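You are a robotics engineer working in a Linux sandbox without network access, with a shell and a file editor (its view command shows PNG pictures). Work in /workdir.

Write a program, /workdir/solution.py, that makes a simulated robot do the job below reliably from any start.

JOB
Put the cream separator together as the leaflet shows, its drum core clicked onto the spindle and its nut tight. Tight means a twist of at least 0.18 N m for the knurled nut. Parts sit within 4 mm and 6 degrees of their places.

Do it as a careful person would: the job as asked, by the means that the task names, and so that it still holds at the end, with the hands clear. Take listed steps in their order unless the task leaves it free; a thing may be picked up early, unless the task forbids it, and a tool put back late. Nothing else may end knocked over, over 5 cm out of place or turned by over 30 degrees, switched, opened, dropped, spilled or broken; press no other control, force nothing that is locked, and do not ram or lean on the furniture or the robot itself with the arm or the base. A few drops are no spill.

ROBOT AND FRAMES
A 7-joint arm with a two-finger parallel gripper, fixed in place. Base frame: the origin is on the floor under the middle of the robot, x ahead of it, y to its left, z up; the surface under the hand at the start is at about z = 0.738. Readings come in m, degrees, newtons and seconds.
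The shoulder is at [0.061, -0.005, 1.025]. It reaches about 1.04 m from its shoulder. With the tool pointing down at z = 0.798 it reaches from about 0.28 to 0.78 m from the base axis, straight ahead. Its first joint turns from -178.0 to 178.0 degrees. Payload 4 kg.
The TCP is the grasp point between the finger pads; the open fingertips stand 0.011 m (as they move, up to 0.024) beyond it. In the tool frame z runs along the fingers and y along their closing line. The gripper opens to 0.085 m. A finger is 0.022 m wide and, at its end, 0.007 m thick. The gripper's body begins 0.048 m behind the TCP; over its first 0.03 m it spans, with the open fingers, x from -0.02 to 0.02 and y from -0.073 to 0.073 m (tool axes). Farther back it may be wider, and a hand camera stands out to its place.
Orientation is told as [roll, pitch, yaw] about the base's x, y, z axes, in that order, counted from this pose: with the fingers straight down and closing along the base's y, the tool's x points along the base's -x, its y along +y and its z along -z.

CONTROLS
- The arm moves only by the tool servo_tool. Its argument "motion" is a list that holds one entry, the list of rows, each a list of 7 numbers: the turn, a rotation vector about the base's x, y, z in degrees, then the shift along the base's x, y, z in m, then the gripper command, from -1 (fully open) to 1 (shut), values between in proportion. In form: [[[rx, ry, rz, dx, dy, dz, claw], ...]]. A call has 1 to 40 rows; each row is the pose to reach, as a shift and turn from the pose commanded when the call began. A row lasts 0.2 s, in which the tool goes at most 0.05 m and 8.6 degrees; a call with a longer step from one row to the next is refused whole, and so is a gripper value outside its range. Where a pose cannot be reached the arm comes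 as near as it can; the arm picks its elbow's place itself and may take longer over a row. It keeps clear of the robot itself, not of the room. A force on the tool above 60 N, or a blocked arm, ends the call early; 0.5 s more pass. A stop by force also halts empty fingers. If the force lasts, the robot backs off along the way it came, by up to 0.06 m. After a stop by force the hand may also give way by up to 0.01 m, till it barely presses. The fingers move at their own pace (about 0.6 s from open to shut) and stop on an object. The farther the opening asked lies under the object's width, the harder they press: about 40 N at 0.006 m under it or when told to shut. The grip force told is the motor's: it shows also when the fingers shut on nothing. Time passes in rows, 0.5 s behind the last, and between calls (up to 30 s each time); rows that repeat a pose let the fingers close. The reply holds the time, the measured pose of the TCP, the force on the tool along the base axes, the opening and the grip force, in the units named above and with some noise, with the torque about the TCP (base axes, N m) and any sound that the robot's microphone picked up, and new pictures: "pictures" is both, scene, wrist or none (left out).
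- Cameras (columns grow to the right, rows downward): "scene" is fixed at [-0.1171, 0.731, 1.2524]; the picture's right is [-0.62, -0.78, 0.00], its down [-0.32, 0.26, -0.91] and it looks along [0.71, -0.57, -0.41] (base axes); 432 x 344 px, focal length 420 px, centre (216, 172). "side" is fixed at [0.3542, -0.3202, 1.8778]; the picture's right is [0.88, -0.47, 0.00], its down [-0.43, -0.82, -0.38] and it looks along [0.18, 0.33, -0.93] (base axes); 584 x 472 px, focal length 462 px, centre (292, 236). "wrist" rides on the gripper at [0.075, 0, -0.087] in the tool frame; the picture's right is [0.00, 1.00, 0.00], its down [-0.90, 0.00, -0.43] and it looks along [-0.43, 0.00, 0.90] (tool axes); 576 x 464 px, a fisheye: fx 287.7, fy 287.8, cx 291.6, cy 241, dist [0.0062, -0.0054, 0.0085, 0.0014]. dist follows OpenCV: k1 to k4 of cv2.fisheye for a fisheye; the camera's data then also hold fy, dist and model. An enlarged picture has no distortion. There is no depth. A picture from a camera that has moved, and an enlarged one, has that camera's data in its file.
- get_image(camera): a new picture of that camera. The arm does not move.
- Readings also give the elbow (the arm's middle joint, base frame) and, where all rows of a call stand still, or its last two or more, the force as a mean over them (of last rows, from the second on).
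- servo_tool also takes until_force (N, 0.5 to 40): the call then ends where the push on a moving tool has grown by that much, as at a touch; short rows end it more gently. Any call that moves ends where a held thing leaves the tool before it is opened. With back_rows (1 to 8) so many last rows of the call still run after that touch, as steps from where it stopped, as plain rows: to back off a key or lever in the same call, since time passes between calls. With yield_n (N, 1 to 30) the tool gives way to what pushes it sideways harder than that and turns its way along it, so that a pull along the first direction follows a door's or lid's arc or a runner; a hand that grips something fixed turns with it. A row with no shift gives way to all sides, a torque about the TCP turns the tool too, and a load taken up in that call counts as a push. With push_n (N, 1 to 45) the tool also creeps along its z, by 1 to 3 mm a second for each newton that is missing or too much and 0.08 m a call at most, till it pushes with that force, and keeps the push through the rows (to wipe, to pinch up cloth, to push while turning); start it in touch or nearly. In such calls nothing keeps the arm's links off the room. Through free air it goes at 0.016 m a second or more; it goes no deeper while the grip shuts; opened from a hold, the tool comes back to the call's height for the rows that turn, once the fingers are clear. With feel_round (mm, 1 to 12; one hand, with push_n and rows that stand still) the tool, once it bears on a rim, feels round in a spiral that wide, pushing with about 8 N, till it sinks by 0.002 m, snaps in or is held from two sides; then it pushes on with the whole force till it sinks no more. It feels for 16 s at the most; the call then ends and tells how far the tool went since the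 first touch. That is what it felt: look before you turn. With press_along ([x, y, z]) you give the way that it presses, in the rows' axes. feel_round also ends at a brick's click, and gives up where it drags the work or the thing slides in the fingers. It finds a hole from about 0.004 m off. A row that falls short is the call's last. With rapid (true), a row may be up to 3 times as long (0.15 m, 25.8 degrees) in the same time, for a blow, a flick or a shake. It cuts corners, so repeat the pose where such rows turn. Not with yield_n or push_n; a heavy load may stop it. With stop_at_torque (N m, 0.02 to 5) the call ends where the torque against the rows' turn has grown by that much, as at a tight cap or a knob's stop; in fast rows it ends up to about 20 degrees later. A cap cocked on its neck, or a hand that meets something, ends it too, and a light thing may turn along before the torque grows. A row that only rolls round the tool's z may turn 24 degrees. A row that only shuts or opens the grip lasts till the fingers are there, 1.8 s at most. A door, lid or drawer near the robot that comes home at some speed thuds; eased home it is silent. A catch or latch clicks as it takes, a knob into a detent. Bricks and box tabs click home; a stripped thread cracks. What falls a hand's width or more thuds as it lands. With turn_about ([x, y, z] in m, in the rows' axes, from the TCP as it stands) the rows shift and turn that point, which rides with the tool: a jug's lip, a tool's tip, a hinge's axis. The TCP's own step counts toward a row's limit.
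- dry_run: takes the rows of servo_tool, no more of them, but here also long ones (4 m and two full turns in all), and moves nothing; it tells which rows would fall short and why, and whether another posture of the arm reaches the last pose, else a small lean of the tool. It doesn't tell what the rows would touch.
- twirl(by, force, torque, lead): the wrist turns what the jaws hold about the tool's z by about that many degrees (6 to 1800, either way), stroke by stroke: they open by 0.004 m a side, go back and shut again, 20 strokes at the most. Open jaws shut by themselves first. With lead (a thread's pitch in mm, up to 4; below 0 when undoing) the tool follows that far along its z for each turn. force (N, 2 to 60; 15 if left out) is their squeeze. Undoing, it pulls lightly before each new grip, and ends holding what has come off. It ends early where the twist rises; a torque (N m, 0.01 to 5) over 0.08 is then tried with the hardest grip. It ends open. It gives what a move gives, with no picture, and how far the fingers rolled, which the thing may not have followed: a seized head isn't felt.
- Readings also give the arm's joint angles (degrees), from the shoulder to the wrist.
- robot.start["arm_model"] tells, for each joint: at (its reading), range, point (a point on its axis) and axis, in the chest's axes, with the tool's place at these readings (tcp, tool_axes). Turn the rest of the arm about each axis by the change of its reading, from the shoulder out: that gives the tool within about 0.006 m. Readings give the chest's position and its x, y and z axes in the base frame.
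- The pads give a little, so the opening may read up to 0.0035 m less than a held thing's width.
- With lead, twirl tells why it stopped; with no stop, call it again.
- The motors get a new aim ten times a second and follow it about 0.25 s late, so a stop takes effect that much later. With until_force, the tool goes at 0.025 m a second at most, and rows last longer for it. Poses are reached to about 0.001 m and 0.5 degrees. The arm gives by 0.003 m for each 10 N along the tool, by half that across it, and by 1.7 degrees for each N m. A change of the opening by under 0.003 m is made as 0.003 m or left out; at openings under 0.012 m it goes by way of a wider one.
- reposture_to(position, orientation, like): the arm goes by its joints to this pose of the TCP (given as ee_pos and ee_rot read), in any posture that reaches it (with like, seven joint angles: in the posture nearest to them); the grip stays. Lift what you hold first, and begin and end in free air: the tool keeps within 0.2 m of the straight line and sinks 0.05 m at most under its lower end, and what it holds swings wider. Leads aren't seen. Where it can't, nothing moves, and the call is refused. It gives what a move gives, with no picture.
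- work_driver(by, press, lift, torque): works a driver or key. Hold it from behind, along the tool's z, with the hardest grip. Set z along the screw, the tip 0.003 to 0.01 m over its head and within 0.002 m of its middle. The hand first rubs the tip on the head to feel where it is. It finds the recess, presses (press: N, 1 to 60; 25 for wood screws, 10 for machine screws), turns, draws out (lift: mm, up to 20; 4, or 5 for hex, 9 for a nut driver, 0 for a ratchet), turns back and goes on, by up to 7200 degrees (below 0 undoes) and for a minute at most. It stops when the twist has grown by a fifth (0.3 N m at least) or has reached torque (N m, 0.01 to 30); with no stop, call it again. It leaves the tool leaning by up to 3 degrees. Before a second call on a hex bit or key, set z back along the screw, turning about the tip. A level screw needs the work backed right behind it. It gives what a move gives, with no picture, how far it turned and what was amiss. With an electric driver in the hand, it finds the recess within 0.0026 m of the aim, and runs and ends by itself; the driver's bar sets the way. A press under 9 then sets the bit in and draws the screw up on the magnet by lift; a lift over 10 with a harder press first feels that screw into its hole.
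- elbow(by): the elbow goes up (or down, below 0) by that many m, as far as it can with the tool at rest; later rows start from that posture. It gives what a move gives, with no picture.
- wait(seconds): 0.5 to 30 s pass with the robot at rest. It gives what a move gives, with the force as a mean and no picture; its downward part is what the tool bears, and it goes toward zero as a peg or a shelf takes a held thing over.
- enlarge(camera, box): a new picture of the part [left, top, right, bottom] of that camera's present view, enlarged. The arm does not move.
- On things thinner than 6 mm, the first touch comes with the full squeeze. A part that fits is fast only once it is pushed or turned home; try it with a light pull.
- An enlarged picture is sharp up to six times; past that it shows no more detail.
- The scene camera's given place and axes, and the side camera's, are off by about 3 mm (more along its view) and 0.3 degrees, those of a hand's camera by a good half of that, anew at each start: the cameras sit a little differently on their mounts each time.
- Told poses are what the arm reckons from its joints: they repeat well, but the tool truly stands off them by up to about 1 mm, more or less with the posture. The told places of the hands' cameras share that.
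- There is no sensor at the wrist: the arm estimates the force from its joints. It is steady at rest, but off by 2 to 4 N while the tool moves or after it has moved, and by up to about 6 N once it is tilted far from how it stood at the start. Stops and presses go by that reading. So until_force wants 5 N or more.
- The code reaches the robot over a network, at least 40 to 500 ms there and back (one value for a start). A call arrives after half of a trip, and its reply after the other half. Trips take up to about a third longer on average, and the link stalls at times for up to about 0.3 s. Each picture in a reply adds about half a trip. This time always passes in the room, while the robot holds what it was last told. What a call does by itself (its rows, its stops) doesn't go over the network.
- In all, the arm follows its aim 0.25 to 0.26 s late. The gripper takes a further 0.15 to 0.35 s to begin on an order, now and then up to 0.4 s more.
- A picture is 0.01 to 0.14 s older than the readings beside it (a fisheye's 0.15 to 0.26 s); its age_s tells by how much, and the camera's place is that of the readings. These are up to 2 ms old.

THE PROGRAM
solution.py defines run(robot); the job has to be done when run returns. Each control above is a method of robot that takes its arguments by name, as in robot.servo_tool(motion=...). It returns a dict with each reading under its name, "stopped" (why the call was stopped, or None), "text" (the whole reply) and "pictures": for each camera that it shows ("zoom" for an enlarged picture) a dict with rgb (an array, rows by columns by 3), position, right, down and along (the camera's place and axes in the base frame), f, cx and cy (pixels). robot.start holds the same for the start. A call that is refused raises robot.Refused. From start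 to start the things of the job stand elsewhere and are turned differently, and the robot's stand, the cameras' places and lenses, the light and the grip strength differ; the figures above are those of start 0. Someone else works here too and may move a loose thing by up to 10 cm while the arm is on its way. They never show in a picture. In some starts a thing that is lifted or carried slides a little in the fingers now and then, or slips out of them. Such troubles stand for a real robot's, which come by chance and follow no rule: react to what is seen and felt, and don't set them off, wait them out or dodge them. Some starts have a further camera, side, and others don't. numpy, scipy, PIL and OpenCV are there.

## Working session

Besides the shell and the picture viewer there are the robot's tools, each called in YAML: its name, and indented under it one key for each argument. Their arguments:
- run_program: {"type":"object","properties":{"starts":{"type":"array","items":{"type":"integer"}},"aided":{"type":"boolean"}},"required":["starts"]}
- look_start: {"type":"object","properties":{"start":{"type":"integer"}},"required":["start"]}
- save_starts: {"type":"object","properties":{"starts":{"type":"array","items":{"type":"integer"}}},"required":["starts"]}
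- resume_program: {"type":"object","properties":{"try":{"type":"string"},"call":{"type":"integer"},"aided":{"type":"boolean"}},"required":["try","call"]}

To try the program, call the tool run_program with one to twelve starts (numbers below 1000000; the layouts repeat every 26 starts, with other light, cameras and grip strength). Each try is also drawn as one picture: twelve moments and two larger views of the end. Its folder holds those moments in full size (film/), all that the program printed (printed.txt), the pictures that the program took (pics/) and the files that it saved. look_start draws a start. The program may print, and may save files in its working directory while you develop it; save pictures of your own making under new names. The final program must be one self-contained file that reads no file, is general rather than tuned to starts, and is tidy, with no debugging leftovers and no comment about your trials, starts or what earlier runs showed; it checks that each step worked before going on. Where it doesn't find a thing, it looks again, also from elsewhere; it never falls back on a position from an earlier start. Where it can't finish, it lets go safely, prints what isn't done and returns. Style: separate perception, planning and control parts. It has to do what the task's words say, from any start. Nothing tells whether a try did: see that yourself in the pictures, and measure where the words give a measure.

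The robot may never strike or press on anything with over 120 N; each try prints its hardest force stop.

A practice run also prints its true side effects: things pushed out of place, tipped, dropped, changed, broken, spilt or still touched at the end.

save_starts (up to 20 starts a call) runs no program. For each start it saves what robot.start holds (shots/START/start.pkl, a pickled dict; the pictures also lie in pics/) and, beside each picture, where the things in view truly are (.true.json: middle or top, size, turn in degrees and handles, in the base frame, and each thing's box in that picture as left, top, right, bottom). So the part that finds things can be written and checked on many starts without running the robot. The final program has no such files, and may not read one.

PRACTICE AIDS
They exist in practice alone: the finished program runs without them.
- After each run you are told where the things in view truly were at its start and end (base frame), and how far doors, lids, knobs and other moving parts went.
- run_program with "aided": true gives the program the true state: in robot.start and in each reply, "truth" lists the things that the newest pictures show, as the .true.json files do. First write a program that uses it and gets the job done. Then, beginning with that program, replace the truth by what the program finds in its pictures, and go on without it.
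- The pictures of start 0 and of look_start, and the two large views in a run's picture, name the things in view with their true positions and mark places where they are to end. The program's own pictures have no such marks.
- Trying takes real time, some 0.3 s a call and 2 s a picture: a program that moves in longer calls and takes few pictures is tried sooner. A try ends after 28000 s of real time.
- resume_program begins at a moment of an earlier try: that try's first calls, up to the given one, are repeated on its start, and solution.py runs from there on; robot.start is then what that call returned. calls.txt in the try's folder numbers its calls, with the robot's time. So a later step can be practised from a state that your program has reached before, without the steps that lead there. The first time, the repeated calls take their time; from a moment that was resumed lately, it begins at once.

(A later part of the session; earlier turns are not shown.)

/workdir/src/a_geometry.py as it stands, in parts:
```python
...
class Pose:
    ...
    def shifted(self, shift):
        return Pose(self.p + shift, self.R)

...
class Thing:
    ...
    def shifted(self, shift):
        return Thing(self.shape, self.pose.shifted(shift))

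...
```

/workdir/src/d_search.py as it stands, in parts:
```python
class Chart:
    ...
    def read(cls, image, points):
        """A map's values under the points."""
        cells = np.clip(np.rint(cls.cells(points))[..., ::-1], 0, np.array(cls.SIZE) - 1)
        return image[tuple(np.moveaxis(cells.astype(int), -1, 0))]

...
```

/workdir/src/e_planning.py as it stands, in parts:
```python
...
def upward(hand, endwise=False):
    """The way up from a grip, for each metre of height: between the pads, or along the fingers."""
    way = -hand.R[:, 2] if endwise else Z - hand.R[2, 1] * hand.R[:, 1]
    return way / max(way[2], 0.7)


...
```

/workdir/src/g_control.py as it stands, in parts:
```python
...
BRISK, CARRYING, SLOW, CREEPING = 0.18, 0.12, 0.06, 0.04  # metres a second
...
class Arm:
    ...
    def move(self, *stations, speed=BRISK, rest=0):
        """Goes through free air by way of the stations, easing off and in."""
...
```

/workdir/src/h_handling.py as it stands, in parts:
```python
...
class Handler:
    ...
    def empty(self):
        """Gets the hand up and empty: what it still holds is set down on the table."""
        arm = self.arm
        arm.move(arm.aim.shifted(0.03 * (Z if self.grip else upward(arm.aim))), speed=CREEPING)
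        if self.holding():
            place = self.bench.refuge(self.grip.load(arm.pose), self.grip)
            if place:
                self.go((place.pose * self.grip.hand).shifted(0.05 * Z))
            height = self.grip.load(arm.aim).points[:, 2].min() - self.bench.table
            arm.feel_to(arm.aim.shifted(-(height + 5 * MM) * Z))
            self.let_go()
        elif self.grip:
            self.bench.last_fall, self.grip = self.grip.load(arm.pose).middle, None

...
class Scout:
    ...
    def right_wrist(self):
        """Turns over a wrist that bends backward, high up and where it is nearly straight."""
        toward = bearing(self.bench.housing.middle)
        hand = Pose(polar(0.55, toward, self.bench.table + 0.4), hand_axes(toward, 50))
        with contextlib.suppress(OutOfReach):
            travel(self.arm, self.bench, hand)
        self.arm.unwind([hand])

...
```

```bash
cd /workdir && cat src/e_planning.py
```

```text
# ----------------------------------------------------------------------------------------------
# Planning
# ----------------------------------------------------------------------------------------------

UPPER_ARM, FOREARM, WRIST_TO_TCP = 0.421, 0.314, 0.31
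FINGERS_DOWN = np.diag([1.0, -1.0, -1.0])


def hand_axes(heading, lean=0.0):
    """Fingers down and the camera toward the heading; a lean points the fingers that way too."""
    return turn(Z, heading) @ turn(Y, -lean) @ FINGERS_DOWN


def arm_coordinates(hand):
    """Radius, bearing, height, twist of the wrist and tilt: the arm moves simply along these."""
    toward, tilt = bearing(hand.p), swing(-Z, hand.R[:, 2])
    twist = wrap(heading_of(tilt.T @ hand.R[:, 0]) - toward)
    return np.array([level_distance(hand.p, SHOULDER), toward, hand.p[2], twist,
                     *turn(Z, -toward) @ Rotation.from_matrix(tilt).as_rotvec()])


def hand_at(coordinates):
    radius, toward, height, twist = coordinates[:4]
    tilt = Rotation.from_rotvec(turn(Z, toward) @ coordinates[4:]).as_matrix()
    return Pose(polar(radius, toward, height), tilt @ hand_axes(toward + twist))


def between(start, end, shares):
    """Hand poses on the way from start to end, never twisting through the wrist's stop."""
    a, b = arm_coordinates(start), arm_coordinates(end)
    return [hand_at(a + share * (b - a)) for share in shares]


def in_reach(hand, spare=0.015):
    """Whether the arm, with its elbow up, holds that pose with its joints clear of their stops."""
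    wrist = hand.p - WRIST_TO_TCP * hand.R[:, 2] - SHOULDER
    stretch = np.linalg.norm(wrist)
    if not 0.3 < stretch < UPPER_ARM + FOREARM - spare or np.hypot(*wrist[:2]) < 0.15:
        return False
    hinge = unit(np.cross(wrist, Z))
    rise = np.arccos((UPPER_ARM ** 2 + stretch ** 2 - FOREARM ** 2) / (2 * UPPER_ARM * stretch))
    forearm = unit(wrist - UPPER_ARM * turn(hinge, np.degrees(rise)) @ unit(wrist))
    bend = angle_between(forearm, hand.R[:, 2])
    twist = angle_between(np.cross(hand.R[:, 2], forearm), hand.R[:, 1])
    return 14 < bend < 110 and twist < 160 and abs(arm_coordinates(hand)[3]) < 160


def viewpoint(point, distance, heading, lean, slant):
    """The hand pose from which the camera sees a point, looking slant degrees along the heading."""
    axes = hand_axes(heading, lean)
    eye = point + distance * turn(Z, heading) @ turn(Y, -slant) @ Z
    return Pose(eye - axes @ CAMERA.p, axes)


def overlook(radius, toward, height):
    """The hand pose at that place from which the camera looks straight down."""
    return Pose(polar(radius, toward, height), hand_axes(toward, 25))


def front_view(housing):
    """The flattest view of the housing's front that is in reach."""
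    hands = [viewpoint(housing.middle, 0.36, bearing(housing.middle), slant - 13, slant)
             for slant in (36, 34, 32, 30, 28)]
    return next(filter(in_reach, hands), hands[-1])


def resting(seat):
    """A part as it rests on its seat before it is fastened."""
    return seat.shifted(UNFASTENED.get(seat.shape, 0) * Z)


def turn_to(thing, seat):
    """How far a thing has to be turned to face as it should on its seat."""
    return wrap(seat.pose.yaw - thing.pose.yaw, seat.shape.period) if seat.shape.period else 0.0


def misfit(thing, seat):
    """How far a thing is off its seat: under 1 if it sits well."""
    play = {FLOAT: 2.5, STOPPER: 3.8}.get(seat.shape, 3) * MM
    return max(level_distance(thing.middle, seat.middle) / play, abs(turn_to(thing, seat)) / 4,
               abs(thing.middle[2] - seat.middle[2]) / (3.2 * MM), thing.pose.tilt / 4)


def has_arrived(thing, seat):
    """Whether a thing sits well, or well enough to be turned and pressed or screwed home."""
    if seat.shape not in UNFASTENED:
        return misfit(thing, seat) < 1
    proud = np.clip(thing.pose.p[2] - seat.pose.p[2], 0, UNFASTENED[seat.shape])
    return misfit(thing.spun(turn_to(thing, seat)), seat.shifted(proud * Z)) < 1.5


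@dataclass
class Hold:
    """A way to pinch a part, in mm: the radius and height of the place, the part's width there,
    and the height under which the fingertips mustn't come."""

    radius: float
    height: float
    width: float
    floor: float
    slope: float = 0.0
    angles: tuple = range(0, 360, 15)
    play: float = 7.0      # the gap between each pad and the part as the hand comes and goes
    blind: tuple = (0, 0)  # the leans between which the held part's top hides the rest of it
    endwise: bool = False  # whether the part overhangs the fingers, so that they have to draw back
    cost: float = 0.0


OFF_THE_TUBE = range(-45, 226, 15)
HOLDS = {
    CORE: [Hold(0, 74, 19.2, 60)],
    DISC: [Hold(0, 25.5, 30, 21.3)],
    HOOD: [Hold(0, 64.5, 32, 60.3)],
    NUT: [Hold(0, 6.5, 34, 1.8)],
    MILK_SPOUT: [Hold(64, 22, 5.5, 12, play=5, angles=OFF_THE_TUBE)],
    CREAM_SPOUT: [Hold(64, 22, 5.5, 12, play=5, angles=OFF_THE_TUBE)],
    CHAMBER: [Hold(0, 56, 76, 45), Hold(36, 60, 4.5, 49, cost=3)],
    FLOAT: [Hold(0, 20, 14, 14, play=5.5)],
    HOPPER: [Hold(79.5, 63, 4, 48, slope=14)],
    STOPPER: [Hold(0, 88, 32, 78, angles=(90, 270), blind=(25, 50)),
              Hold(0, 88, 12, 78, angles=(0, 180), blind=(15, 57), cost=0.5)],
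}
FALLEN_HOLDS = {
    DISC: [Hold(0, 1, 67, -6, cost=3)],
    HOOD: [Hold(38.5, 12, 4.5, 3, cost=3)],
    FLOAT: [Hold(0, 6, 58, 0, cost=1)],
    STOPPER: [Hold(0, 54, 9, 47, play=5, endwise=True, cost=2),
              Hold(0, 38, 9, 31, play=5, endwise=True, cost=3)],
}
LEANS = (0, 10, -10, 20, -20, 30, -30, 38, -38, 45, -45, 52, -52, 60, -60)
HOVER = 0.022
LOW_LIFT = 0.012
UNKNOWN_HEIGHT = 0.29
FRINGE = 0.008  # how far the map of the unknown may overstate it


@dataclass
class Grip:
    """The hand's pose in a part's frame, and the openings on the part and clear of it."""

    shape: Shape
    hand: Pose
    width: float
    opening: float
    blind: bool
    endwise: bool
    cost: float

    def load(self, hand):
        """The held part, with the hand at that pose."""
        return Thing(self.shape, hand * self.hand.inverse())


def grips(thing, table):
    """All the grips on a resting thing, whether or not there is room for them."""
    points = thing.pose(thing.shape.fine_points)
    holds = HOLDS[thing.shape] + ([] if thing.upright else FALLEN_HOLDS.get(thing.shape, []))
    snug = [replace(hold, play=3, cost=hold.cost + 1) for hold in holds if hold.width > 6]
    for hold in holds + snug:
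        width, depth = hold.width * MM, (hold.height - hold.floor) * MM
        opening = min(width + 2 * hold.play * MM, FULL_OPENING)
        corners = np.array([(x, 0, fingertip(width)) for x in (-11 * MM, 11 * MM)])
        for angle, side in itertools.product(hold.angles, (0, 180) if hold.radius else (0,)):
            wall = Pose(R=turn(Z, angle)) * Pose(np.array([0, hold.radius, hold.height]) * MM,
                                                 turn(X, -hold.slope) @ turn(Z, side))
            up = (thing.pose * wall).R[2]
            beneath = np.linalg.norm((points - thing.pose(wall.p))[:, :2], axis=1) < 0.02
            floor = max(table + 1.8 * MM, min(points[beneath, 2], default=table) + 0.5 * MM)
            for lean in LEANS if abs(up[1]) < 0.5 else ():
                pitch = lean + np.degrees(np.arctan2(-up[0], up[2]))
                axes = wall.R @ hand_axes(0, pitch)
                toward_low_corner = np.clip(-axes[2, 0] / 0.3, -1, 1) * max(10 * MM - depth, 0)
                hand = Pose(wall.p, axes) * Pose([-toward_low_corner, 0, depth - fingertip(width)])
                hand = hand.shifted(max(hold.floor * MM - hand(corners)[:, 2].min(), 0)
                                    * wall.R[:, 2])
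                hand = hand.shifted(max(floor - thing.pose(hand(corners))[:, 2].min(), 0)
                                    * thing.pose.R[2])
                blind = hold.blind[0] < pitch < hold.blind[1]
                cost = hold.cost + abs(lean) / 12 + 1.5 * blind + 8 * up[1] ** 2
                yield Grip(thing.shape, hand, width, opening, blind, hold.endwise, cost)


def attitudes(thing):
    """Groups of axes in which to set a thing down straight ahead of the robot, the best first.

    A fallen part is stood up, or let go of aslant so that it tips onto its foot, or else laid down
    with its top toward the robot.
    """
    yaws, tilt = (0, 60, -60, 120, -120, 180), thing.pose.tilt
    if thing.upright:
        return [[turn(Z, thing.pose.yaw - bearing(thing.middle) + yaw)
                 for yaw in (yaws if thing.shape.period else [0])]]
    lying = turn(Z, 180 - heading_of(thing.pose.R[:, 2])) @ thing.pose.R
    choices = [(rest, yaws) for rest in ([0] if thing.shape is STOPPER else [0, 22, 44])]
    return [[turn(Z, yaw) @ turn(Y, tilt - rest) @ lying for yaw in some]
            for rest, some in [*choices, (min(tilt, 115), yaws[:3])]]


@functools.lru_cache(maxsize=None)
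def hand_skin(opening):
    """Points on the hand, and the least gap that each has to keep: the pads may come closest."""
    fingers = finger_blocks(opening)
    skins = [(block.skin(spacing), gap) for blocks, spacing, gap in (
        (fingers[:2], 4 * MM, 1.5 * MM), (fingers[2:], 8 * MM, 3 * MM),
        ([PALM, *WRIST_BLOCKS], 12 * MM, 6 * MM)) for block in blocks]
    return (np.vstack([points for points, _ in skins]),
            np.concatenate([np.full(len(points), gap) for points, gap in skins]))


def moving_skin(grip):
    """Points on the hand and on its load; without one, on the fingers both open and shut."""
    skins = [hand_skin(grip.opening if grip else FULL_OPENING)[0][::3], hand_skin(0.0)[0][::9]]
    return np.vstack(skins + [grip.load(Pose()).points] if grip else skins)


def alike(thing):
    """The thing in each of the poses in which it looks the same."""
    return [thing.spun(angle) for angle in np.arange(0, 360, thing.shape.period or 15)]


def droop(shape):
    """How far a held part may come to hang lower than it was taken."""
    return 0.2 * shape.radius


def upward(hand, endwise=False):
    """The way up from a grip, for each metre of height: between the pads, or along the fingers."""
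    way = -hand.R[:, 2] if endwise else Z - hand.R[2, 1] * hand.R[:, 1]
    return way / max(way[2], 0.7)


def hover(thing, grip):
    """The pose over a grip at which the fingertips are clear of the thing."""
    hand = thing.pose * grip.hand
    lowest = hand(hand_skin(grip.opening)[0])[:, 2].min()
    return hand.shifted((thing.top + HOVER - lowest) * upward(hand, grip.endwise))


def poke(point):
    """The most upright pose in reach from which the shut fingertips press down on a point."""
    hands = [Pose(point, hand_axes(bearing(point), lean))
             * Pose([min(lean, 8) * MM, 0, -fingertip(0)]) for lean in (0, 8, 14, 20, 26)]
    return next((hand for hand in hands if in_reach(hand.shifted(HOVER * Z), 0.02)), hands[-1])


def gap_to(things, points, least=0.0):
    """By how much the points are farther from the things than they have to be."""
    gaps = np.ones(len(points))
    for thing in things:
        near = np.linalg.norm(points - thing.middle, axis=1) < thing.shape.size + 0.03
        gaps[near] = np.minimum(gaps[near], thing.distance(points[near]))
    return np.min(gaps - least)


def skyline(things, margin):
    """A map of the height of the things within a margin of each cell."""
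    heights = np.zeros(Chart.SIZE, np.float32)
    for thing in things:
        points = thing.pose(thing.shape.fine_points)
        columns, rows = np.rint(Chart.cells(points)).astype(int).T
        np.maximum.at(heights, (rows % Chart.SIZE[0], columns % Chart.SIZE[1]), points[:, 2])
    return cv2.dilate(heights, Chart.disc(margin))


def arch(start, end, aside, skin, clear):
    """Hand poses along a way that bows aside, high enough to keep the skin's points clear."""
    shares = np.linspace(0, 1, 51)
    way = np.linspace(arm_coordinates(start), arm_coordinates(end), len(shares))
    metres = np.array([1, np.radians(way[:, 0].mean())])
    outward, round_about = unit((way[-1, :2] - way[0, :2]) * metres)
    way[:, :2] += np.outer(1 - (2 * shares - 1) ** 4, [-round_about, outward]) * aside / metres
    needed = way[:, 2] + [np.max(Chart.read(clear, points) - points[:, 2])
                          for points in (hand_at(place)(skin) for place in way)]
    needed[[0, -1]] = np.maximum(needed[[0, -1]], way[[0, -1], 2])
    needed = np.minimum(np.maximum.accumulate(needed), np.maximum.accumulate(needed[::-1])[::-1])
    gone = np.r_[0, np.cumsum(np.linalg.norm(np.diff(way[:, :2], axis=0) * metres, axis=1))]
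    way[:, 2] = np.max(needed - 1.8 * np.abs(gone[:, None] - gone), axis=1)
    return [hand_at(place) for place in way]


def twist_cost(hand):
    return (arm_coordinates(hand)[3] / 120) ** 2


@dataclass(eq=False)
class Transfer:
    """How to take a thing to a goal. aside is the level way by which it is first drawn out from
    under or beside something."""

    grip: Grip
    aside: np.ndarray
    goal: Thing
    cost: float


class Bench:
    """What is known of the workplace: the stack built so far, the loose things, the table top."""

    def __init__(self, housing):
        self.housing = housing
        self.table = housing.pose.p[2]
        self.stack = [housing]
        self.seats = [Thing(shape, housing.pose * Pose(height * MM * Z, turn(Z, yaw)))
                      for shape, height, yaw in LEAFLET]  # those still to be filled
        self.loose = []
        self.phantoms = []  # things that wide views showed and a close look didn't
        self.snags = []     # the hand poses of grasps that were begun and haven't succeeded
        self.last_fall = housing.middle
        self.top = self.bare = np.zeros(Chart.SIZE, np.uint8)
        self.from_edge = self.from_unknown = np.ones(Chart.SIZE, np.float32)

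    def note_bare(self, bare):
        self.bare = bare
        self.top = self.top | Chart.table_top(bare, self.loose + [self.housing])
        self.from_edge = -signed_distance(self.top) * Chart.CELL
        self.from_unknown = signed_distance(Chart.beyond(self.top)) * Chart.CELL

    def after(self, steps):
        """The bench as it will be once so many more seats are filled."""
        later = copy.copy(self)
        later.stack, later.seats = self.stack + self.seats[:steps], self.seats[steps:]
        later.loose = [thing for thing in self.loose
                       if all(thing.shape is not seat.shape for seat in self.seats[:steps])]
        return later

    def others(self, thing=None):
        return [other for other in self.loose + self.stack if other is not thing]

    def part(self, shape):
        return next((thing for thing in self.loose if thing.shape is shape), None)

    def missing(self):
        """The shapes that are still wanted, and whose places aren't known."""
        wanted, known = (Counter(thing.shape for thing in things)
                         for things in (self.seats, self.loose))
        return list((wanted - known).elements())

    def on_stack(self, thing):
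        return level_distance(thing.pose.p, self.housing.pose.p) < 0.03

    def rise_over(self, goal):
        """How far over its goal a part is brought before it is let down."""
        top = max(thing.top for thing in self.stack) if self.on_stack(goal) else self.table
        return top + HOVER + droop(goal.shape) - goal.points[:, 2].min()

    def gap_to_unknown(self, points, height=UNKNOWN_HEIGHT):
        low = points[points[:, 2] < self.table + height]
        return Chart.read(self.from_unknown, low).min(initial=1.0)

    def crowding(self, things, points, least=0.0):
        """The cost of coming near the things or the unknown: infinite where a thing is touched,
        and high where the fingertips might pinch something unknown."""
        gap = gap_to(things, points, least)
        if gap < 0:
            return np.inf
        return 4 * (max(1 - gap / 0.016, 0) ** 3
                    + max(1 - self.gap_to_unknown(points) / 0.025, 0) ** 2
                    + min(self.gap_to_unknown(points, 0.04) / FRINGE, 0) ** 2)

    def cost_at(self, thing, grip, rise):
        """How awkward a grip is, with the way so far up from it: infinite if it can't be done."""
        hand = thing.pose * grip.hand
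        if not (in_reach(hand) and in_reach(hand.shifted(rise * Z))):
            return np.inf
        skin, least = hand_skin(grip.opening)
        points = hand(skin)
        if np.min(points[:, 2] - least) < self.table or gap_to(self.stack, points, least) < 0:
            return np.inf
        beside = [other for other in self.others(thing)
                  if not (self.on_stack(thing) and other in self.stack)]
        snags = sum(np.linalg.norm(hand.step_to(snag) / np.repeat([0.012, 0.25], 3)) < 1
                    for snag in self.snags)
        return (self.crowding(beside, points, least) * (1 + snags) + 4 * snags + twist_cost(hand)
                + (not in_reach(hand, 0.03)))

    def landing(self, goal, grip, limit=np.inf):
        """The cost of setting a part down in that grip, and the goal as it is best turned."""
        best, rise = None, self.rise_over(goal)
        for turned in sorted(alike(goal), key=lambda thing: twist_cost(thing.pose * grip.hand)):
            if twist_cost(turned.pose * grip.hand) < limit:
                cost = self.cost_at(turned, grip, rise)
                limit, best = (cost, turned) if cost < limit else (limit, best)
        return limit, best

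    def ways_out(self, thing, rising):
        """The level ways that a thing can be drawn before it goes up, each with its cost."""
        away, others = heading_of(thing.middle - self.housing.pose.p), self.others(thing)
        if self.on_stack(thing):
            return [(0.0, np.zeros(3))]
        shaft = np.vstack([thing.points + lift * Z for lift in np.arange(0.01, 0.3, 0.01)])
        grazing = 9.0 if gap_to(others, shaft) > -0.7 * MM else np.inf
        ways = [(min(rising(thing.points), grazing), np.zeros(3))]
        for length, angle in itertools.product((0.02, 0.045, 0.08), range(-90, 91, 30)):
            aside = length * turn(Z, away + angle)[:, 0]
            swept_points = [thing.points + LOW_LIFT * Z + share * aside for share in (0.4, 0.7, 1)]
            worse = self.crowding(others, np.vstack(swept_points)) - self.crowding([], thing.points)
            ways.append((0.8 + 8 * length + max(worse, 0) + rising(swept_points[-1]), aside))
        return sorted(ways, key=lambda way: way[0])[:8]

    def transfer(self, thing, goal):
        """The best way to take a thing to a goal in one grip, or None."""
        others = self.others(thing)
        skylines = [(cost, skyline(others, margin * MM))
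                    for cost, margin in ((np.inf, 3), (2.5, 7), (1.0, 16))]

        def rising(points):
            return 0.0 if self.on_stack(thing) else sum(
                cost for cost, tops in skylines if np.any(Chart.read(tops, points) > points[:, 2]))

        best, ways = Transfer(None, None, None, np.inf), self.ways_out(thing, rising)
        for grip in sorted(grips(thing, self.table), key=lambda grip: grip.cost):
            if grip.cost + ways[0][0] >= best.cost:
                break
            if grip.blind and self.on_stack(goal):
                continue
            hand, (skin, least) = thing.pose * grip.hand, hand_skin(grip.opening)
            points, up = hand(skin), hover(thing, grip).p - hand.p
            taking = grip.cost + self.cost_at(thing, grip, up[2])
            if taking + ways[0][0] >= best.cost or gap_to([thing], points, least / 5) < 0:
                continue
            setting, turned = self.landing(goal, grip, best.cost - taking - ways[0][0])
            for cost, aside in ways if turned else ():
                cost += taking + setting + rising(points + aside)
                if aside.any() and cost < best.cost:
                    cost += max(self.crowding(others, points + aside / 2 + lift, least)
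                                for lift in (LOW_LIFT * Z, up))
                if cost < best.cost and in_reach(hand.shifted(up + aside)):
                    best = Transfer(grip, aside, turned, cost)
        return best if best.grip else None

    def free_places(self, thing, group):
        """The thing at roomy places on the table, in the attitudes of a group, the handiest first.
        The places differ well, and are clear of all that will be built."""
        taken = (skyline(self.others(thing) + self.seats, 3 * MM) > 0).astype(np.uint8)
        room = np.minimum(signed_distance(taken) * Chart.CELL, self.from_edge)
        places, best = [], {}
        for radius, toward in itertools.product(np.arange(0.36, 0.72, 0.025), range(-90, 140, 3)):
            place = polar(radius, toward, self.table)
            from_stack = level_distance(place, self.housing.pose.p)
            if Chart.read(room, place) < thing.shape.radius + 0.01 or from_stack < 0.15:
                continue
            standing = Thing(thing.shape, Pose(place))
            for index, axes in enumerate(group):
                placed = on_table(standing.turned(turn(Z, toward) @ axes), self.table)
                gap = Chart.read(room, placed.points).min()
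                cost = (level_distance(place, thing.middle) + index / 60 - 8 * min(gap, 0.06)
                        - 2 * min(from_stack, 0.24) + abs(radius - 0.55))
                region = index, (radius - 0.35) // 0.1, toward > bearing(self.housing.middle)
                places += [(cost, region, placed)] if gap > 0.012 else []
        for _, region, placed in sorted(places, key=lambda place: place[0]):
            best.setdefault(region, placed)
        return list(best.values())

    def stopover(self, thing):
        """The best way to set a thing down where it is easy to take again, or None."""
        for group in attitudes(thing):
            plans = (self.transfer(thing, place) for place in self.free_places(thing, group)[:24])
            plans = list(itertools.islice(filter(None, plans), 3))
            if plans:
                return min(plans, key=lambda plan: plan.cost + 0.7 * plans.index(plan))
        return None

    def toward_seat(self, thing):
        """The best way to take a thing to the next seat, or else to a stopover, or None."""
        direct = thing.pose.tilt < 40 and self.transfer(thing, resting(self.seats[0]))
        return direct or self.stopover(thing)

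    def refuge(self, thing, grip):
        """A place on the table where a held thing can be set down, or None."""
        places = (place for group in attitudes(thing) for place in self.free_places(thing, group))
        return next(filter(None, (self.landing(place, grip)[1] for place in places)), None)

    def hiding_places(self):
        """Where a missing part may lie, the likeliest first: on blots on the table and on other
        things, and near the place where a part last fell."""
        tops = skyline(self.others(), 6 * MM)
        area = cv2.morphologyEx(self.top, cv2.MORPH_CLOSE, Chart.disc(0.045))
        blots = cv2.erode(area, Chart.disc(9 * MM)) * (self.bare == 0) * (tops == 0)
        blots, covered = (cv2.GaussianBlur(mask * 1.0, (0, 0), 8) for mask in (blots, tops > 0))
        cells = np.dstack(np.indices(Chart.SIZE)[::-1])
        apart = np.linalg.norm(cells - Chart.cells(self.last_fall), axis=-1) * Chart.CELL
        scores = np.maximum(np.tanh(2.5 * blots), 0.65 * covered) + 2 * area - 1.8 * apart
        for place, _ in Chart.peaks(scores, 20, apart=0.05):
            around = Chart.read(tops, place + 0.02 * spokes(7)[:, :2])
            yield np.append(place, max(np.median(around), self.table))

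    def headroom(self, things, floor=STOPPER.height):
        """A map of the height above which the way is clear of the things and of the unknown."""
        heights = np.maximum(skyline(things, 14 * MM), self.table + floor) + 0.02
        unknown = self.from_unknown < -FRINGE
        return np.maximum(heights, unknown * (self.table + UNKNOWN_HEIGHT))

    def surmised(self):
        """All that is known, and what may already rest on the next seat."""
        return self.others() + [resting(seat) for seat in self.seats[:1]]

    def lookout(self, marks, distance, twists):
        """A hand pose in free air from which the camera sees most of the marks, or None."""
        clear, skin = self.headroom(self.surmised()), hand_skin(FULL_OPENING)[0]
        point = marks.mean(0)
        for farther, twist, slant in itertools.product((0, 0.05, 0.11, 0.18), twists, (22, 10)):
            hand = viewpoint(point, distance + farther, bearing(point) + twist, slant + 13, slant)
            points = hand(skin)
            if in_reach(hand) and np.all(Chart.read(clear, points) < points[:, 2]):
                hidden = [other.hides(marks, hand(CAMERA.p)) for other in self.others()]
                if np.any(hidden, axis=0).mean() < 0.45:
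                    return hand
        return None

    def porch(self, hand, grip):
        """The pose from which a hand slants in among the unknown, which may overhang. None if it
        keeps out of that."""
        points, others = hand(moving_skin(grip)), self.others()
        depth = -self.gap_to_unknown(points)
        ways = sorted(depth * (2 * Z + spokes(12)),
                      key=lambda way: -self.gap_to_unknown(points + way))
        for way in ways[:5] if depth > FRINGE else ():
            passed = np.vstack([points + share * way for share in (0.4, 0.7, 1)])
            if in_reach(hand.shifted(way)) and gap_to(others, passed) > 0:
                return hand.shifted(way)
        return None

    def route(self, start, end, grip):
        """Hand poses from start to end: up, over all that stands between, and down.

        A load is kept low and over free table, where a fall would do the least harm.
        """
        skin, low = moving_skin(grip), grip and len(self.missing()) < 2
        clear = self.headroom(self.others() if grip else self.surmised(),
                              0.016 if low else STOPPER.height) + (droop(grip.shape) if grip else 0)
        best, best_cost = None, np.inf
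        for aside in (0, 0.06, -0.06, 0.12, -0.12, 0.2, -0.2, 0.28, -0.28):
            poses = [start, *arch(start, end, aside, skin, clear), end]
            lengths = [np.linalg.norm(b.p - a.p) for a, b in zip(poses, poses[1:])]
            risks = [self.risk(grip.load(pose), clear) if grip else 1 for pose in poses[1:]]
            cost = np.dot(lengths, risks)
            cost += cost < best_cost and 3 * sum(not in_reach(pose, 0.005) for pose in poses)
            best, best_cost = (poses[1:], cost) if cost < best_cost else (best, best_cost)
        return best

    def risk(self, load, clear):
        """How bad a fall from there would be: from high up, onto other things, near the edge."""
        points = load.points
        over_others = np.mean(Chart.read(clear, points) > clear[0, 0])
        near_edge = np.clip(1 - Chart.read(self.from_edge, load.middle) / 0.1, 0, 2)
        return 1 + (points[:, 2].min() - self.table) / 0.04 + 4 * over_others + 6 * near_edge
```

```bash
cd /workdir && cat dev/ed.py; cat > dev/_e.py <<'EOF'
import re
p='/workdir/src/h_handling.py'
s=open(p).read()
old='''        arm.move(arm.aim.shifted(0.03 * (Z if self.grip else upward(arm.aim))), speed=CREEPING)
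'''
new='''        with contextlib.suppress(OutOfReach):
            arm.move(arm.aim.shifted(0.03 * (Z if self.grip else upward(arm.aim))), speed=CREEPING)
'''
assert s.count(old)==1
open(p,'w').write(s.replace(old,new))
EOF
python3 dev/_e.py && awk 'length>100' src/[a-y]*.py; cat src/a_geometry.py src/b_shapes.py
```

```text
import glob
def sub(old,new,count=1):
    hits=[p for p in glob.glob('/workdir/src/*.py') if old in open(p).read()]
    assert len(hits)==1,(len(hits),old[:60])
    s=open(hits[0]).read(); assert s.count(old)==count,(s.count(old),old[:60]); open(hits[0],'w').write(s.replace(old,new))
def span(start,end,new):
    hits=[p for p in glob.glob('/workdir/src/[a-y]*.py') if start in open(p).read()]
    assert len(hits)==1,(len(hits),start)
    s=open(hits[0]).read(); assert s.count(start)==1,start; a=s.index(start); b=s.index(end,a+1) if end else len(s); open(hits[0],'w').write(s[:a]+new+s[b:])
"""Puts the cream separator together as its leaflet shows.

The file has five parts:
  models      poses, and the shapes of the parts and of the hand
  perception  finds those shapes in the pictures of the hand camera
  planning    chooses grasps and viewpoints that are in reach and touch nothing else
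  control     moves the arm and the fingers
  job         the leaflet's steps, each checked before the next begins
Lengths are in metres and angles in degrees, but for the shape tables, which are in mm.
"""
import contextlib
import copy
import functools
import itertools
from collections import Counter
from dataclasses import dataclass, replace

import cv2
import numpy as np
from scipy.spatial.transform import Rotation

# ----------------------------------------------------------------------------------------------
# Models
# ----------------------------------------------------------------------------------------------

MM = 0.001
X, Y, Z = np.eye(3)
SHOULDER = np.array([0.06, 0.0, 1.025])
TOLD_TABLE = 0.738


def turn(axis, degrees):
    return Rotation.from_rotvec(np.radians(degrees) * np.asarray(axis, float)).as_matrix()


def unit(vectors):
    return vectors / (np.linalg.norm(vectors, axis=-1, keepdims=True) + 1e-12)


def wrap(degrees, period=360.0):
    return (degrees + period / 2) % period - period / 2


def heading_of(vector):
    return float(np.degrees(np.arctan2(vector[1], vector[0])))


def angle_between(a, b):
    return float(np.degrees(np.arctan2(np.linalg.norm(np.cross(a, b)), np.dot(a, b))))


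def swing(a, b):
    """The shortest rotation that takes direction a to direction b."""
    return turn(unit(np.cross(a, b)), angle_between(a, b))


def bearing(point):
    """The direction in which a point lies, seen from the shoulder."""
    return heading_of(point - SHOULDER)


def polar(radius, degrees, height):
    return np.append(SHOULDER[:2] + radius * turn(Z, degrees)[:2, 0], height)


def level_distance(a, b):
    return float(np.hypot(a[0] - b[0], a[1] - b[1]))


class Pose:
    """A place p and axes R."""

    def __init__(self, p=(0, 0, 0), R=None):
        self.p = np.array(p, float)
        self.R = np.eye(3) if R is None else R

    def __call__(self, points):
        return np.asarray(points) @ self.R.T + self.p

    def __mul__(self, other):
        return Pose(self(other.p), self.R @ other.R)

    def local(self, points):
        return (np.asarray(points) - self.p) @ self.R

    def inverse(self):
        return Pose(-self.p @ self.R, self.R.T)

    def shifted(self, shift):
        return Pose(self.p + shift, self.R)

    def turned(self, rotation, about):
        return Pose(about + rotation @ (self.p - about), rotation @ self.R)

    def nudged(self, step, about):
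        """Turned by the rotation vector step[3:] (radians) and shifted by step[:3]."""
        return self.turned(Rotation.from_rotvec(step[3:]).as_matrix(), about).shifted(step[:3])

    def step_to(self, other):
        return np.r_[other.p - self.p, Rotation.from_matrix(other.R @ self.R.T).as_rotvec()]

    @property
    def yaw(self):
        return heading_of(self.R[:, 0])

    @property
    def tilt(self):
        return angle_between(self.R[:, 2], Z)


def line_points(a, b, spacing=2 * MM):
    """Points along a straight edge, and the edge's direction at each."""
    count = max(2, int(np.linalg.norm(b - a) / spacing))
    share = (np.arange(count)[:, None] + 0.5) / count
    return a + share * (b - a), np.tile(unit(b - a), (count, 1))


def spokes(count):
    """Level unit vectors, evenly spread."""
    angles = np.linspace(0, 2 * np.pi, int(count), endpoint=False)
    return np.column_stack([np.cos(angles), np.sin(angles), 0 * angles])


def signed_distance(mask):
    """Each cell's distance from the mask, in cells: below zero inside."""
    return (cv2.distanceTransform(1 - mask, cv2.DIST_L2, 5)
            - cv2.distanceTransform(mask, cv2.DIST_L2, 5) + mask)


class Lathe:
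    """A solid of revolution. Its section is (radius, height) in mm, listed anticlockwise.

    Its sharp corners show as rims, but for the dull ones; marks are rims that are painted on.
    """

    CELL = 0.25 * MM
    MARGIN = 20 * MM

    def __init__(self, section, marks=(), dull=(), pose=None):
        self.section = np.array(section, float) * MM
        self.pose = pose or Pose()
        before = self.section - np.roll(self.section, 1, 0)
        after = np.roll(self.section, -1, 0) - self.section
        bend = unit(before)[:, 0] * unit(after)[:, 1] - unit(before)[:, 1] * unit(after)[:, 0]
        sharp = [corner for corner, sine in zip(section, bend)
                 if sine > 0.5 and corner[0] > 0 and corner not in dull]
        self.rims = np.array([*sharp, *marks]) * MM
        self.corner = self.section.max(0) + self.MARGIN
        cells = np.rint((self.section + [0, self.MARGIN]) / self.CELL).astype(np.int32)
        columns, rows = cells.max(0) + round(self.MARGIN / self.CELL) + 2
        filled = cv2.fillPoly(np.zeros((rows, columns), np.uint8), [cells], 1)
        self.distances = signed_distance(filled) * self.CELL

    def distance(self, points):
        """Distance from the surface, below zero inside."""
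        local = self.pose.local(points)
        radius, height = np.hypot(local[..., 0], local[..., 1]), local[..., 2]
        r, h = np.minimum(radius, self.corner[0]), np.clip(height, -self.MARGIN, self.corner[1])
        rows, columns = np.rint((h + self.MARGIN) / self.CELL), np.rint(r / self.CELL)
        near = self.distances[rows.astype(int), columns.astype(int)]
        return near + np.hypot(radius - r, height - h)

    def edges(self, eye):
        """Points and directions of the rims, and of the flanks as seen from the eye."""
        eye = self.pose.local(eye)
        pieces = []
        for radius, height in self.rims:
            out = spokes(30 + 1.3 * radius / MM)
            pieces.append((radius * out + height * Z, np.cross(Z, out)))
        for (r0, z0), (r1, z1) in zip(self.section, self.section[1:]):
            if z1 - z0 < 6 * MM:
                continue
            cosine = (r0 + (r1 - r0) * (eye[2] - z0) / (z1 - z0)) / (np.hypot(*eye[:2]) + 1e-9)
            for side in (-1, 1) if abs(cosine) < 0.9 else ():
                out = turn(Z, heading_of(eye) + side * np.degrees(np.arccos(cosine)))[:, 0]
                pieces.append(line_points(r0 * out + z0 * Z, r1 * out + z1 * Z))
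        points, directions = (np.vstack(column) for column in zip(*pieces))
        return self.pose(points), directions @ self.pose.R.T

    def skin(self, spacing):
        rings = [ring for a, b in zip(self.section, np.roll(self.section, -1, 0))
                 for ring in np.linspace(a, b, int(np.linalg.norm(b - a) / spacing) + 2)[1:]]
        return self.pose(np.vstack([radius * spokes(6 + 6 * radius / spacing) + height * Z
                                    for radius, height in rings]))


class Block:
    """A box between two corners, padded all round so that its edges are rounded; in mm."""

    def __init__(self, low, high, padding=0.0):
        self.low, self.high = np.minimum(low, high) * MM, np.maximum(low, high) * MM
        self.corners = np.array(list(itertools.product(*zip(self.low, self.high))))
        self.padding = padding * MM

    def distance(self, points):
        beyond = np.maximum(self.low - points, points - self.high)
        return (np.linalg.norm(np.maximum(beyond, 0), axis=-1) + np.minimum(beyond.max(-1), 0)
                - self.padding)

    def edges(self, eye):
        """The edges of the outline: those between a face that the eye sees and one it doesn't."""
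        pieces = []
        for a, b in itertools.combinations(self.corners, 2):
            seen = np.where(a == self.low, eye < self.low, eye > self.high)
            if np.sum(a != b) == 1 and np.sum(seen[a == b]) == 1:
                out = unit(np.cross(b - a, eye - a))
                out *= self.padding * np.sign(out @ (2 * a - self.low - self.high))
                pieces.append(line_points(a + out, b + out, MM))
        return tuple(np.vstack(column) for column in zip(*pieces))

    def skin(self, spacing):
        axes = [np.linspace(a, b, int((b - a) / spacing) + 2)
                for a, b in zip(self.low - self.padding, self.high + self.padding)]
        points = np.array(list(itertools.product(*axes)))
        return points[self.distance(points) > -1e-6]


class Wire:
    """Straight edges, each from one point to another in mm, with no body."""

    def __init__(self, lines):
        pieces = [line_points(np.array(a) * MM, np.array(b) * MM, MM) for a, b in lines]
        self.points, self.directions = (np.vstack(column) for column in zip(*pieces))

    def distance(self, points):
        return np.ones(points.shape[:-1])

    def edges(self, eye):
        return self.points, self.directions

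    def skin(self, spacing):
        return self.points


@dataclass(eq=False)
class Shape:
    """A kind of part, with its origin in the middle of its foot."""

    name: str
    solids: list
    signature: tuple = None  # height and radii, in mm, of the rims by which it is spotted
    colour: str = None
    period: float = None     # the turn after which it looks the same; None for a round part

    def __post_init__(self):
        self.points = np.vstack([solid.skin(10 * MM) for solid in self.solids])
        self.height = self.points[:, 2].max()
        self.size = np.linalg.norm(self.points - self.height / 2 * Z, axis=1).max()

    def fine_points(self):
        return np.vstack([solid.skin(2.5 * MM) for solid in self.solids])

    @property
    def radius(self):
        return self.solids[0].section[:, 0].max()

    def distance(self, points):
        return np.min([solid.distance(points) for solid in self.solids], axis=0)


@dataclass(eq=False)
class Thing:
    """A part at a pose, and how well the pictures bear that out (0 to 1)."""

    shape: Shape
    pose: Pose
    match: float = 0.0

    @property
    def middle(self):
        return self.pose(self.shape.height / 2 * Z)

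    @property
    def crown(self):
        return self.pose(self.shape.height * Z)

    @property
    def points(self):
        return self.pose(self.shape.points)

    @property
    def top(self):
        return self.points[:, 2].max()

    @property
    def upright(self):
        return self.pose.tilt < 15

    def shifted(self, shift):
        return Thing(self.shape, self.pose.shifted(shift))

    def turned(self, rotation):
        return Thing(self.shape, self.pose.turned(rotation, self.middle))

    def spun(self, degrees):
        return Thing(self.shape, self.pose * Pose(R=turn(Z, degrees)))

    def distance(self, points):
        return self.shape.distance(self.pose.local(points))

    def hides(self, points, eye):
        """For each point, whether this thing stands between it and the eye."""
        size = self.shape.size
        ways = unit(eye - points)
        nearest = np.sum((self.middle - points) * ways, axis=1)
        close = np.linalg.norm(points + nearest[:, None] * ways - self.middle, axis=1) < size
        close &= nearest > -size
        steps = np.maximum(nearest[close, None] - size, MM) + np.arange(0, 2 * size, 1.5 * MM)
        hidden = np.zeros(len(points), bool)
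        samples = points[close, None] + steps[..., None] * ways[close, None]
        hidden[close] = self.distance(samples).min(1) < -0.3 * MM
        return hidden

    def outline(self, eye, others=()):
        """The edge points that show from the eye, with their directions."""
        pieces = [solid.edges(self.pose.local(eye)) for solid in self.shape.solids]
        points, directions = (np.vstack(column) for column in zip(*pieces))
        points, directions = self.pose(points), directions @ self.pose.R.T
        for thing in (self, *others):
            shown = ~thing.hides(points, eye)
            points, directions = points[shown], directions[shown]
        return points, directions


SPOUT_WALL = [(61.6, 6), (61.6, 0), (62, 0), (62, 6), (65.9, 6), (65.8, 32.2), (63.4, 32.2),
              (63.4, 8)]
SPOUT_TUBE = Lathe([(0, -1), (7.8, 0), (7.8, 64.4), (0, 64.4)], dull=[(7.8, 0)],
                   pose=Pose([65 * MM, 0, 18.4 * MM], turn(Y, 95.6)))

HOUSING = Shape("motor housing", [Lathe(
    [(0, 0), (71, 0), (74.7, 9.5), (71.7, 56.5), (66, 65.5), (65.9, 95), (63, 94.7), (63, 65.5),
     (11.6, 65.5), (11.6, 77), (4.5, 77), (4.5, 91.5), (2, 96.5), (0, 96.5)],
    dull=[(71, 0), (2, 96.5)])], (95, [62.5, 66]))
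CORE = Shape("drum core", [Lathe(
    [(0, 0), (41, 0), (41, 7.7), (15, 7.7), (15, 26.7), (9.6, 26.7), (9.5, 90.6), (7.5, 93),
     (0, 93)], marks=[(34.5, 8), (36.4, 8), (15.1, 7.8)])], (8, [35.5]))
DISC = Shape("cone disc", [Lathe(
    [(26, 0), (33.6, 0), (17.8, 19.8), (14.9, 19.8), (14.9, 29.7), (10.6, 29.7), (10.6, 18.8)],
    marks=[(15, 19.9)], dull=[(26, 0)])], (30, [10.5, 15]))
HOOD = Shape("drum hood", [Lathe(
    [(37, 0), (40, 0), (40, 29.9), (18.9, 58.9), (16, 58.9), (16, 68.9), (10.6, 68.9), (10.6, 57),
     (37, 28)], dull=[(37, 0)])], (69, [10.5, 16]))
NUT = Shape("knurled nut", [Lathe([(10.2, 0), (17, 0), (17, 11.7), (10.2, 11.7)])],
            (12, [10, 17]), "brass")
MILK_SPOUT = Shape("milk spout", [Lathe(
    SPOUT_WALL + [(46.4, 8), (46.4, 20.2), (44, 20.2), (44, 6)], dull=[(61.6, 0), (44, 6)]),
    SPOUT_TUBE], (32, [63, 66]), "blue", 360)
CREAM_SPOUT = Shape("cream spout", [Lathe(
    SPOUT_WALL + [(47, 8), (35, 24.2), (32.3, 24.2), (44, 6)], dull=[(61.6, 0), (44, 6)]),
    SPOUT_TUBE], (32, [63, 66]), "yellow", 360)
SPOUTS = (MILK_SPOUT, CREAM_SPOUT)
CHAMBER = Shape("float chamber", [Lathe(
    [(0, 0), (62.4, 0), (62.4, 6), (65.4, 6.6), (37.9, 38.6), (37.8, 72), (35.2, 72), (35.2, 37),
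     (0, 37)], marks=[(38, 38.7)], dull=[(62.4, 0)])], (72, [35, 38]))
FLOAT = Shape("orange float", [Lathe(
    [(0, 0), (27.5, 0), (29, 1.7), (29, 11.8), (7, 11.8), (7, 25.8), (0, 25.8)], dull=[(27.5, 0)])],
    (12, [29]), "red")
HOPPER = Shape("milk hopper", [Lathe(
    [(8.4, 0), (34, 0), (34, 6), (42, 6), (73.3, 30.5), (84.8, 78.2), (82.3, 78.2), (71, 31.8),
     (41.4, 9.3), (13.4, 9.3), (13.4, 24.2), (10, 24.2), (8.3, 21.6)],
    dull=[(82.3, 78.2), (10, 24.2)])], (78, [85]))
STOPPER = Shape("red stopper", [Lathe(
    [(0, 0), (7.4, 0), (7.6, 20), (12.5, 20), (12.5, 23), (4.5, 23), (4.5, 80), (0, 80)],
    dull=[(4.5, 80)]), Block((-13, -3, 81), (13, 3, 95), 3)], None, "red", 180)
STAND = Shape("wooden stand", [Lathe(
    [(0, 0), (24, 0), (24, 20), (9.5, 20), (9.5, 4), (0, 4)])], (20, [9.5, 24]))

# The leaflet: each part, its foot's height in mm over the housing's, its turn from the label.
LEAFLET = [(CORE, 78, 0), (DISC, 87.3, 0), (DISC, 99.3, 0), (DISC, 111.3, 0), (HOOD, 86, 0),
           (NUT, 155, 0), (MILK_SPOUT, 89, -90), (CREAM_SPOUT, 115, 90), (CHAMBER, 141, 0),
           (FLOAT, 178, 0), (HOPPER, 207, 0), (STOPPER, 211, 90)]
# How far over its seat a part rests until it is pressed or screwed home.
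UNFASTENED = {CORE: 2 * MM, NUT: 5 * MM, STOPPER: 14.5 * MM}
# The parts that only rest on their seats, and the part that covers each.
COVERS = {MILK_SPOUT: CREAM_SPOUT, CREAM_SPOUT: CHAMBER, CHAMBER: HOPPER, FLOAT: HOPPER,
          HOPPER: None}

FULL_OPENING = 0.085
CAMERA = Pose([0.0748, 0, -0.0878], turn(Y, -25.5) @ turn(Z, 90))


def fingertip(opening):
    """How far the fingertips stand beyond the TCP: the fingers swing forward as they shut."""
    return float(np.sqrt(0.0575 ** 2 - (opening / 2 - 0.0055) ** 2) - 0.033)


def finger_blocks(opening):
    """Pads, knuckles and links of both fingers, in the tool frame."""
    pad, tip, share = opening / 2 / MM, fingertip(opening) / MM, opening / FULL_OPENING
    crank = (62.3 - 7 * (1 - share) ** 2, -63.6 - 23.7 * share)
    spans = [(11, pad, pad + 8, tip - 38, tip), (14, pad + 1, pad + 20, tip - 50, tip - 35),
             (14, 30, crank[0], -94, crank[1])]
    for half, start, end in ((14, (pad + 25.7, tip - 51), crank),
                             (20, (pad + 7.7, tip - 46), (13.2, -77.5))):
        spans += [(half, y - 6, y + 6, z - 6, z + 6) for y, z in np.linspace(start, end, 5)]
    return [Block((-half, side * inner, back), (half, side * outer, front))
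            for half, inner, outer, back, front in spans for side in (-1, 1)]


PALM = Block((-38, -43, -140), (38, 43, -64))
WRIST_BLOCKS = [Block((38, -26, -125), (100, 26, -75)), Block((-46, -46, -310), (46, 46, -140)),
                Block((46, -48, -185), (85, 48, -140)), Block((-58, -22, -126), (-38, 22, -82))]
PAD_EDGES = [((11, 49.2, -24), (11, 49.2, 5)), ((-11.1, 42.7, -20), (-11.1, 42.7, 5)),
             ((9.2, 43.5, 10), (9.2, 48.5, 10)), ((11, 43.5, -26.7), (11, 48.5, -26.7)),
             ((-6, 42.7, 11), (6, 42.7, 11))]
OPEN_PADS = Shape("open pads", [Wire(np.array(PAD_EDGES) * [1, side, 1]) for side in (-1, 1)])
```

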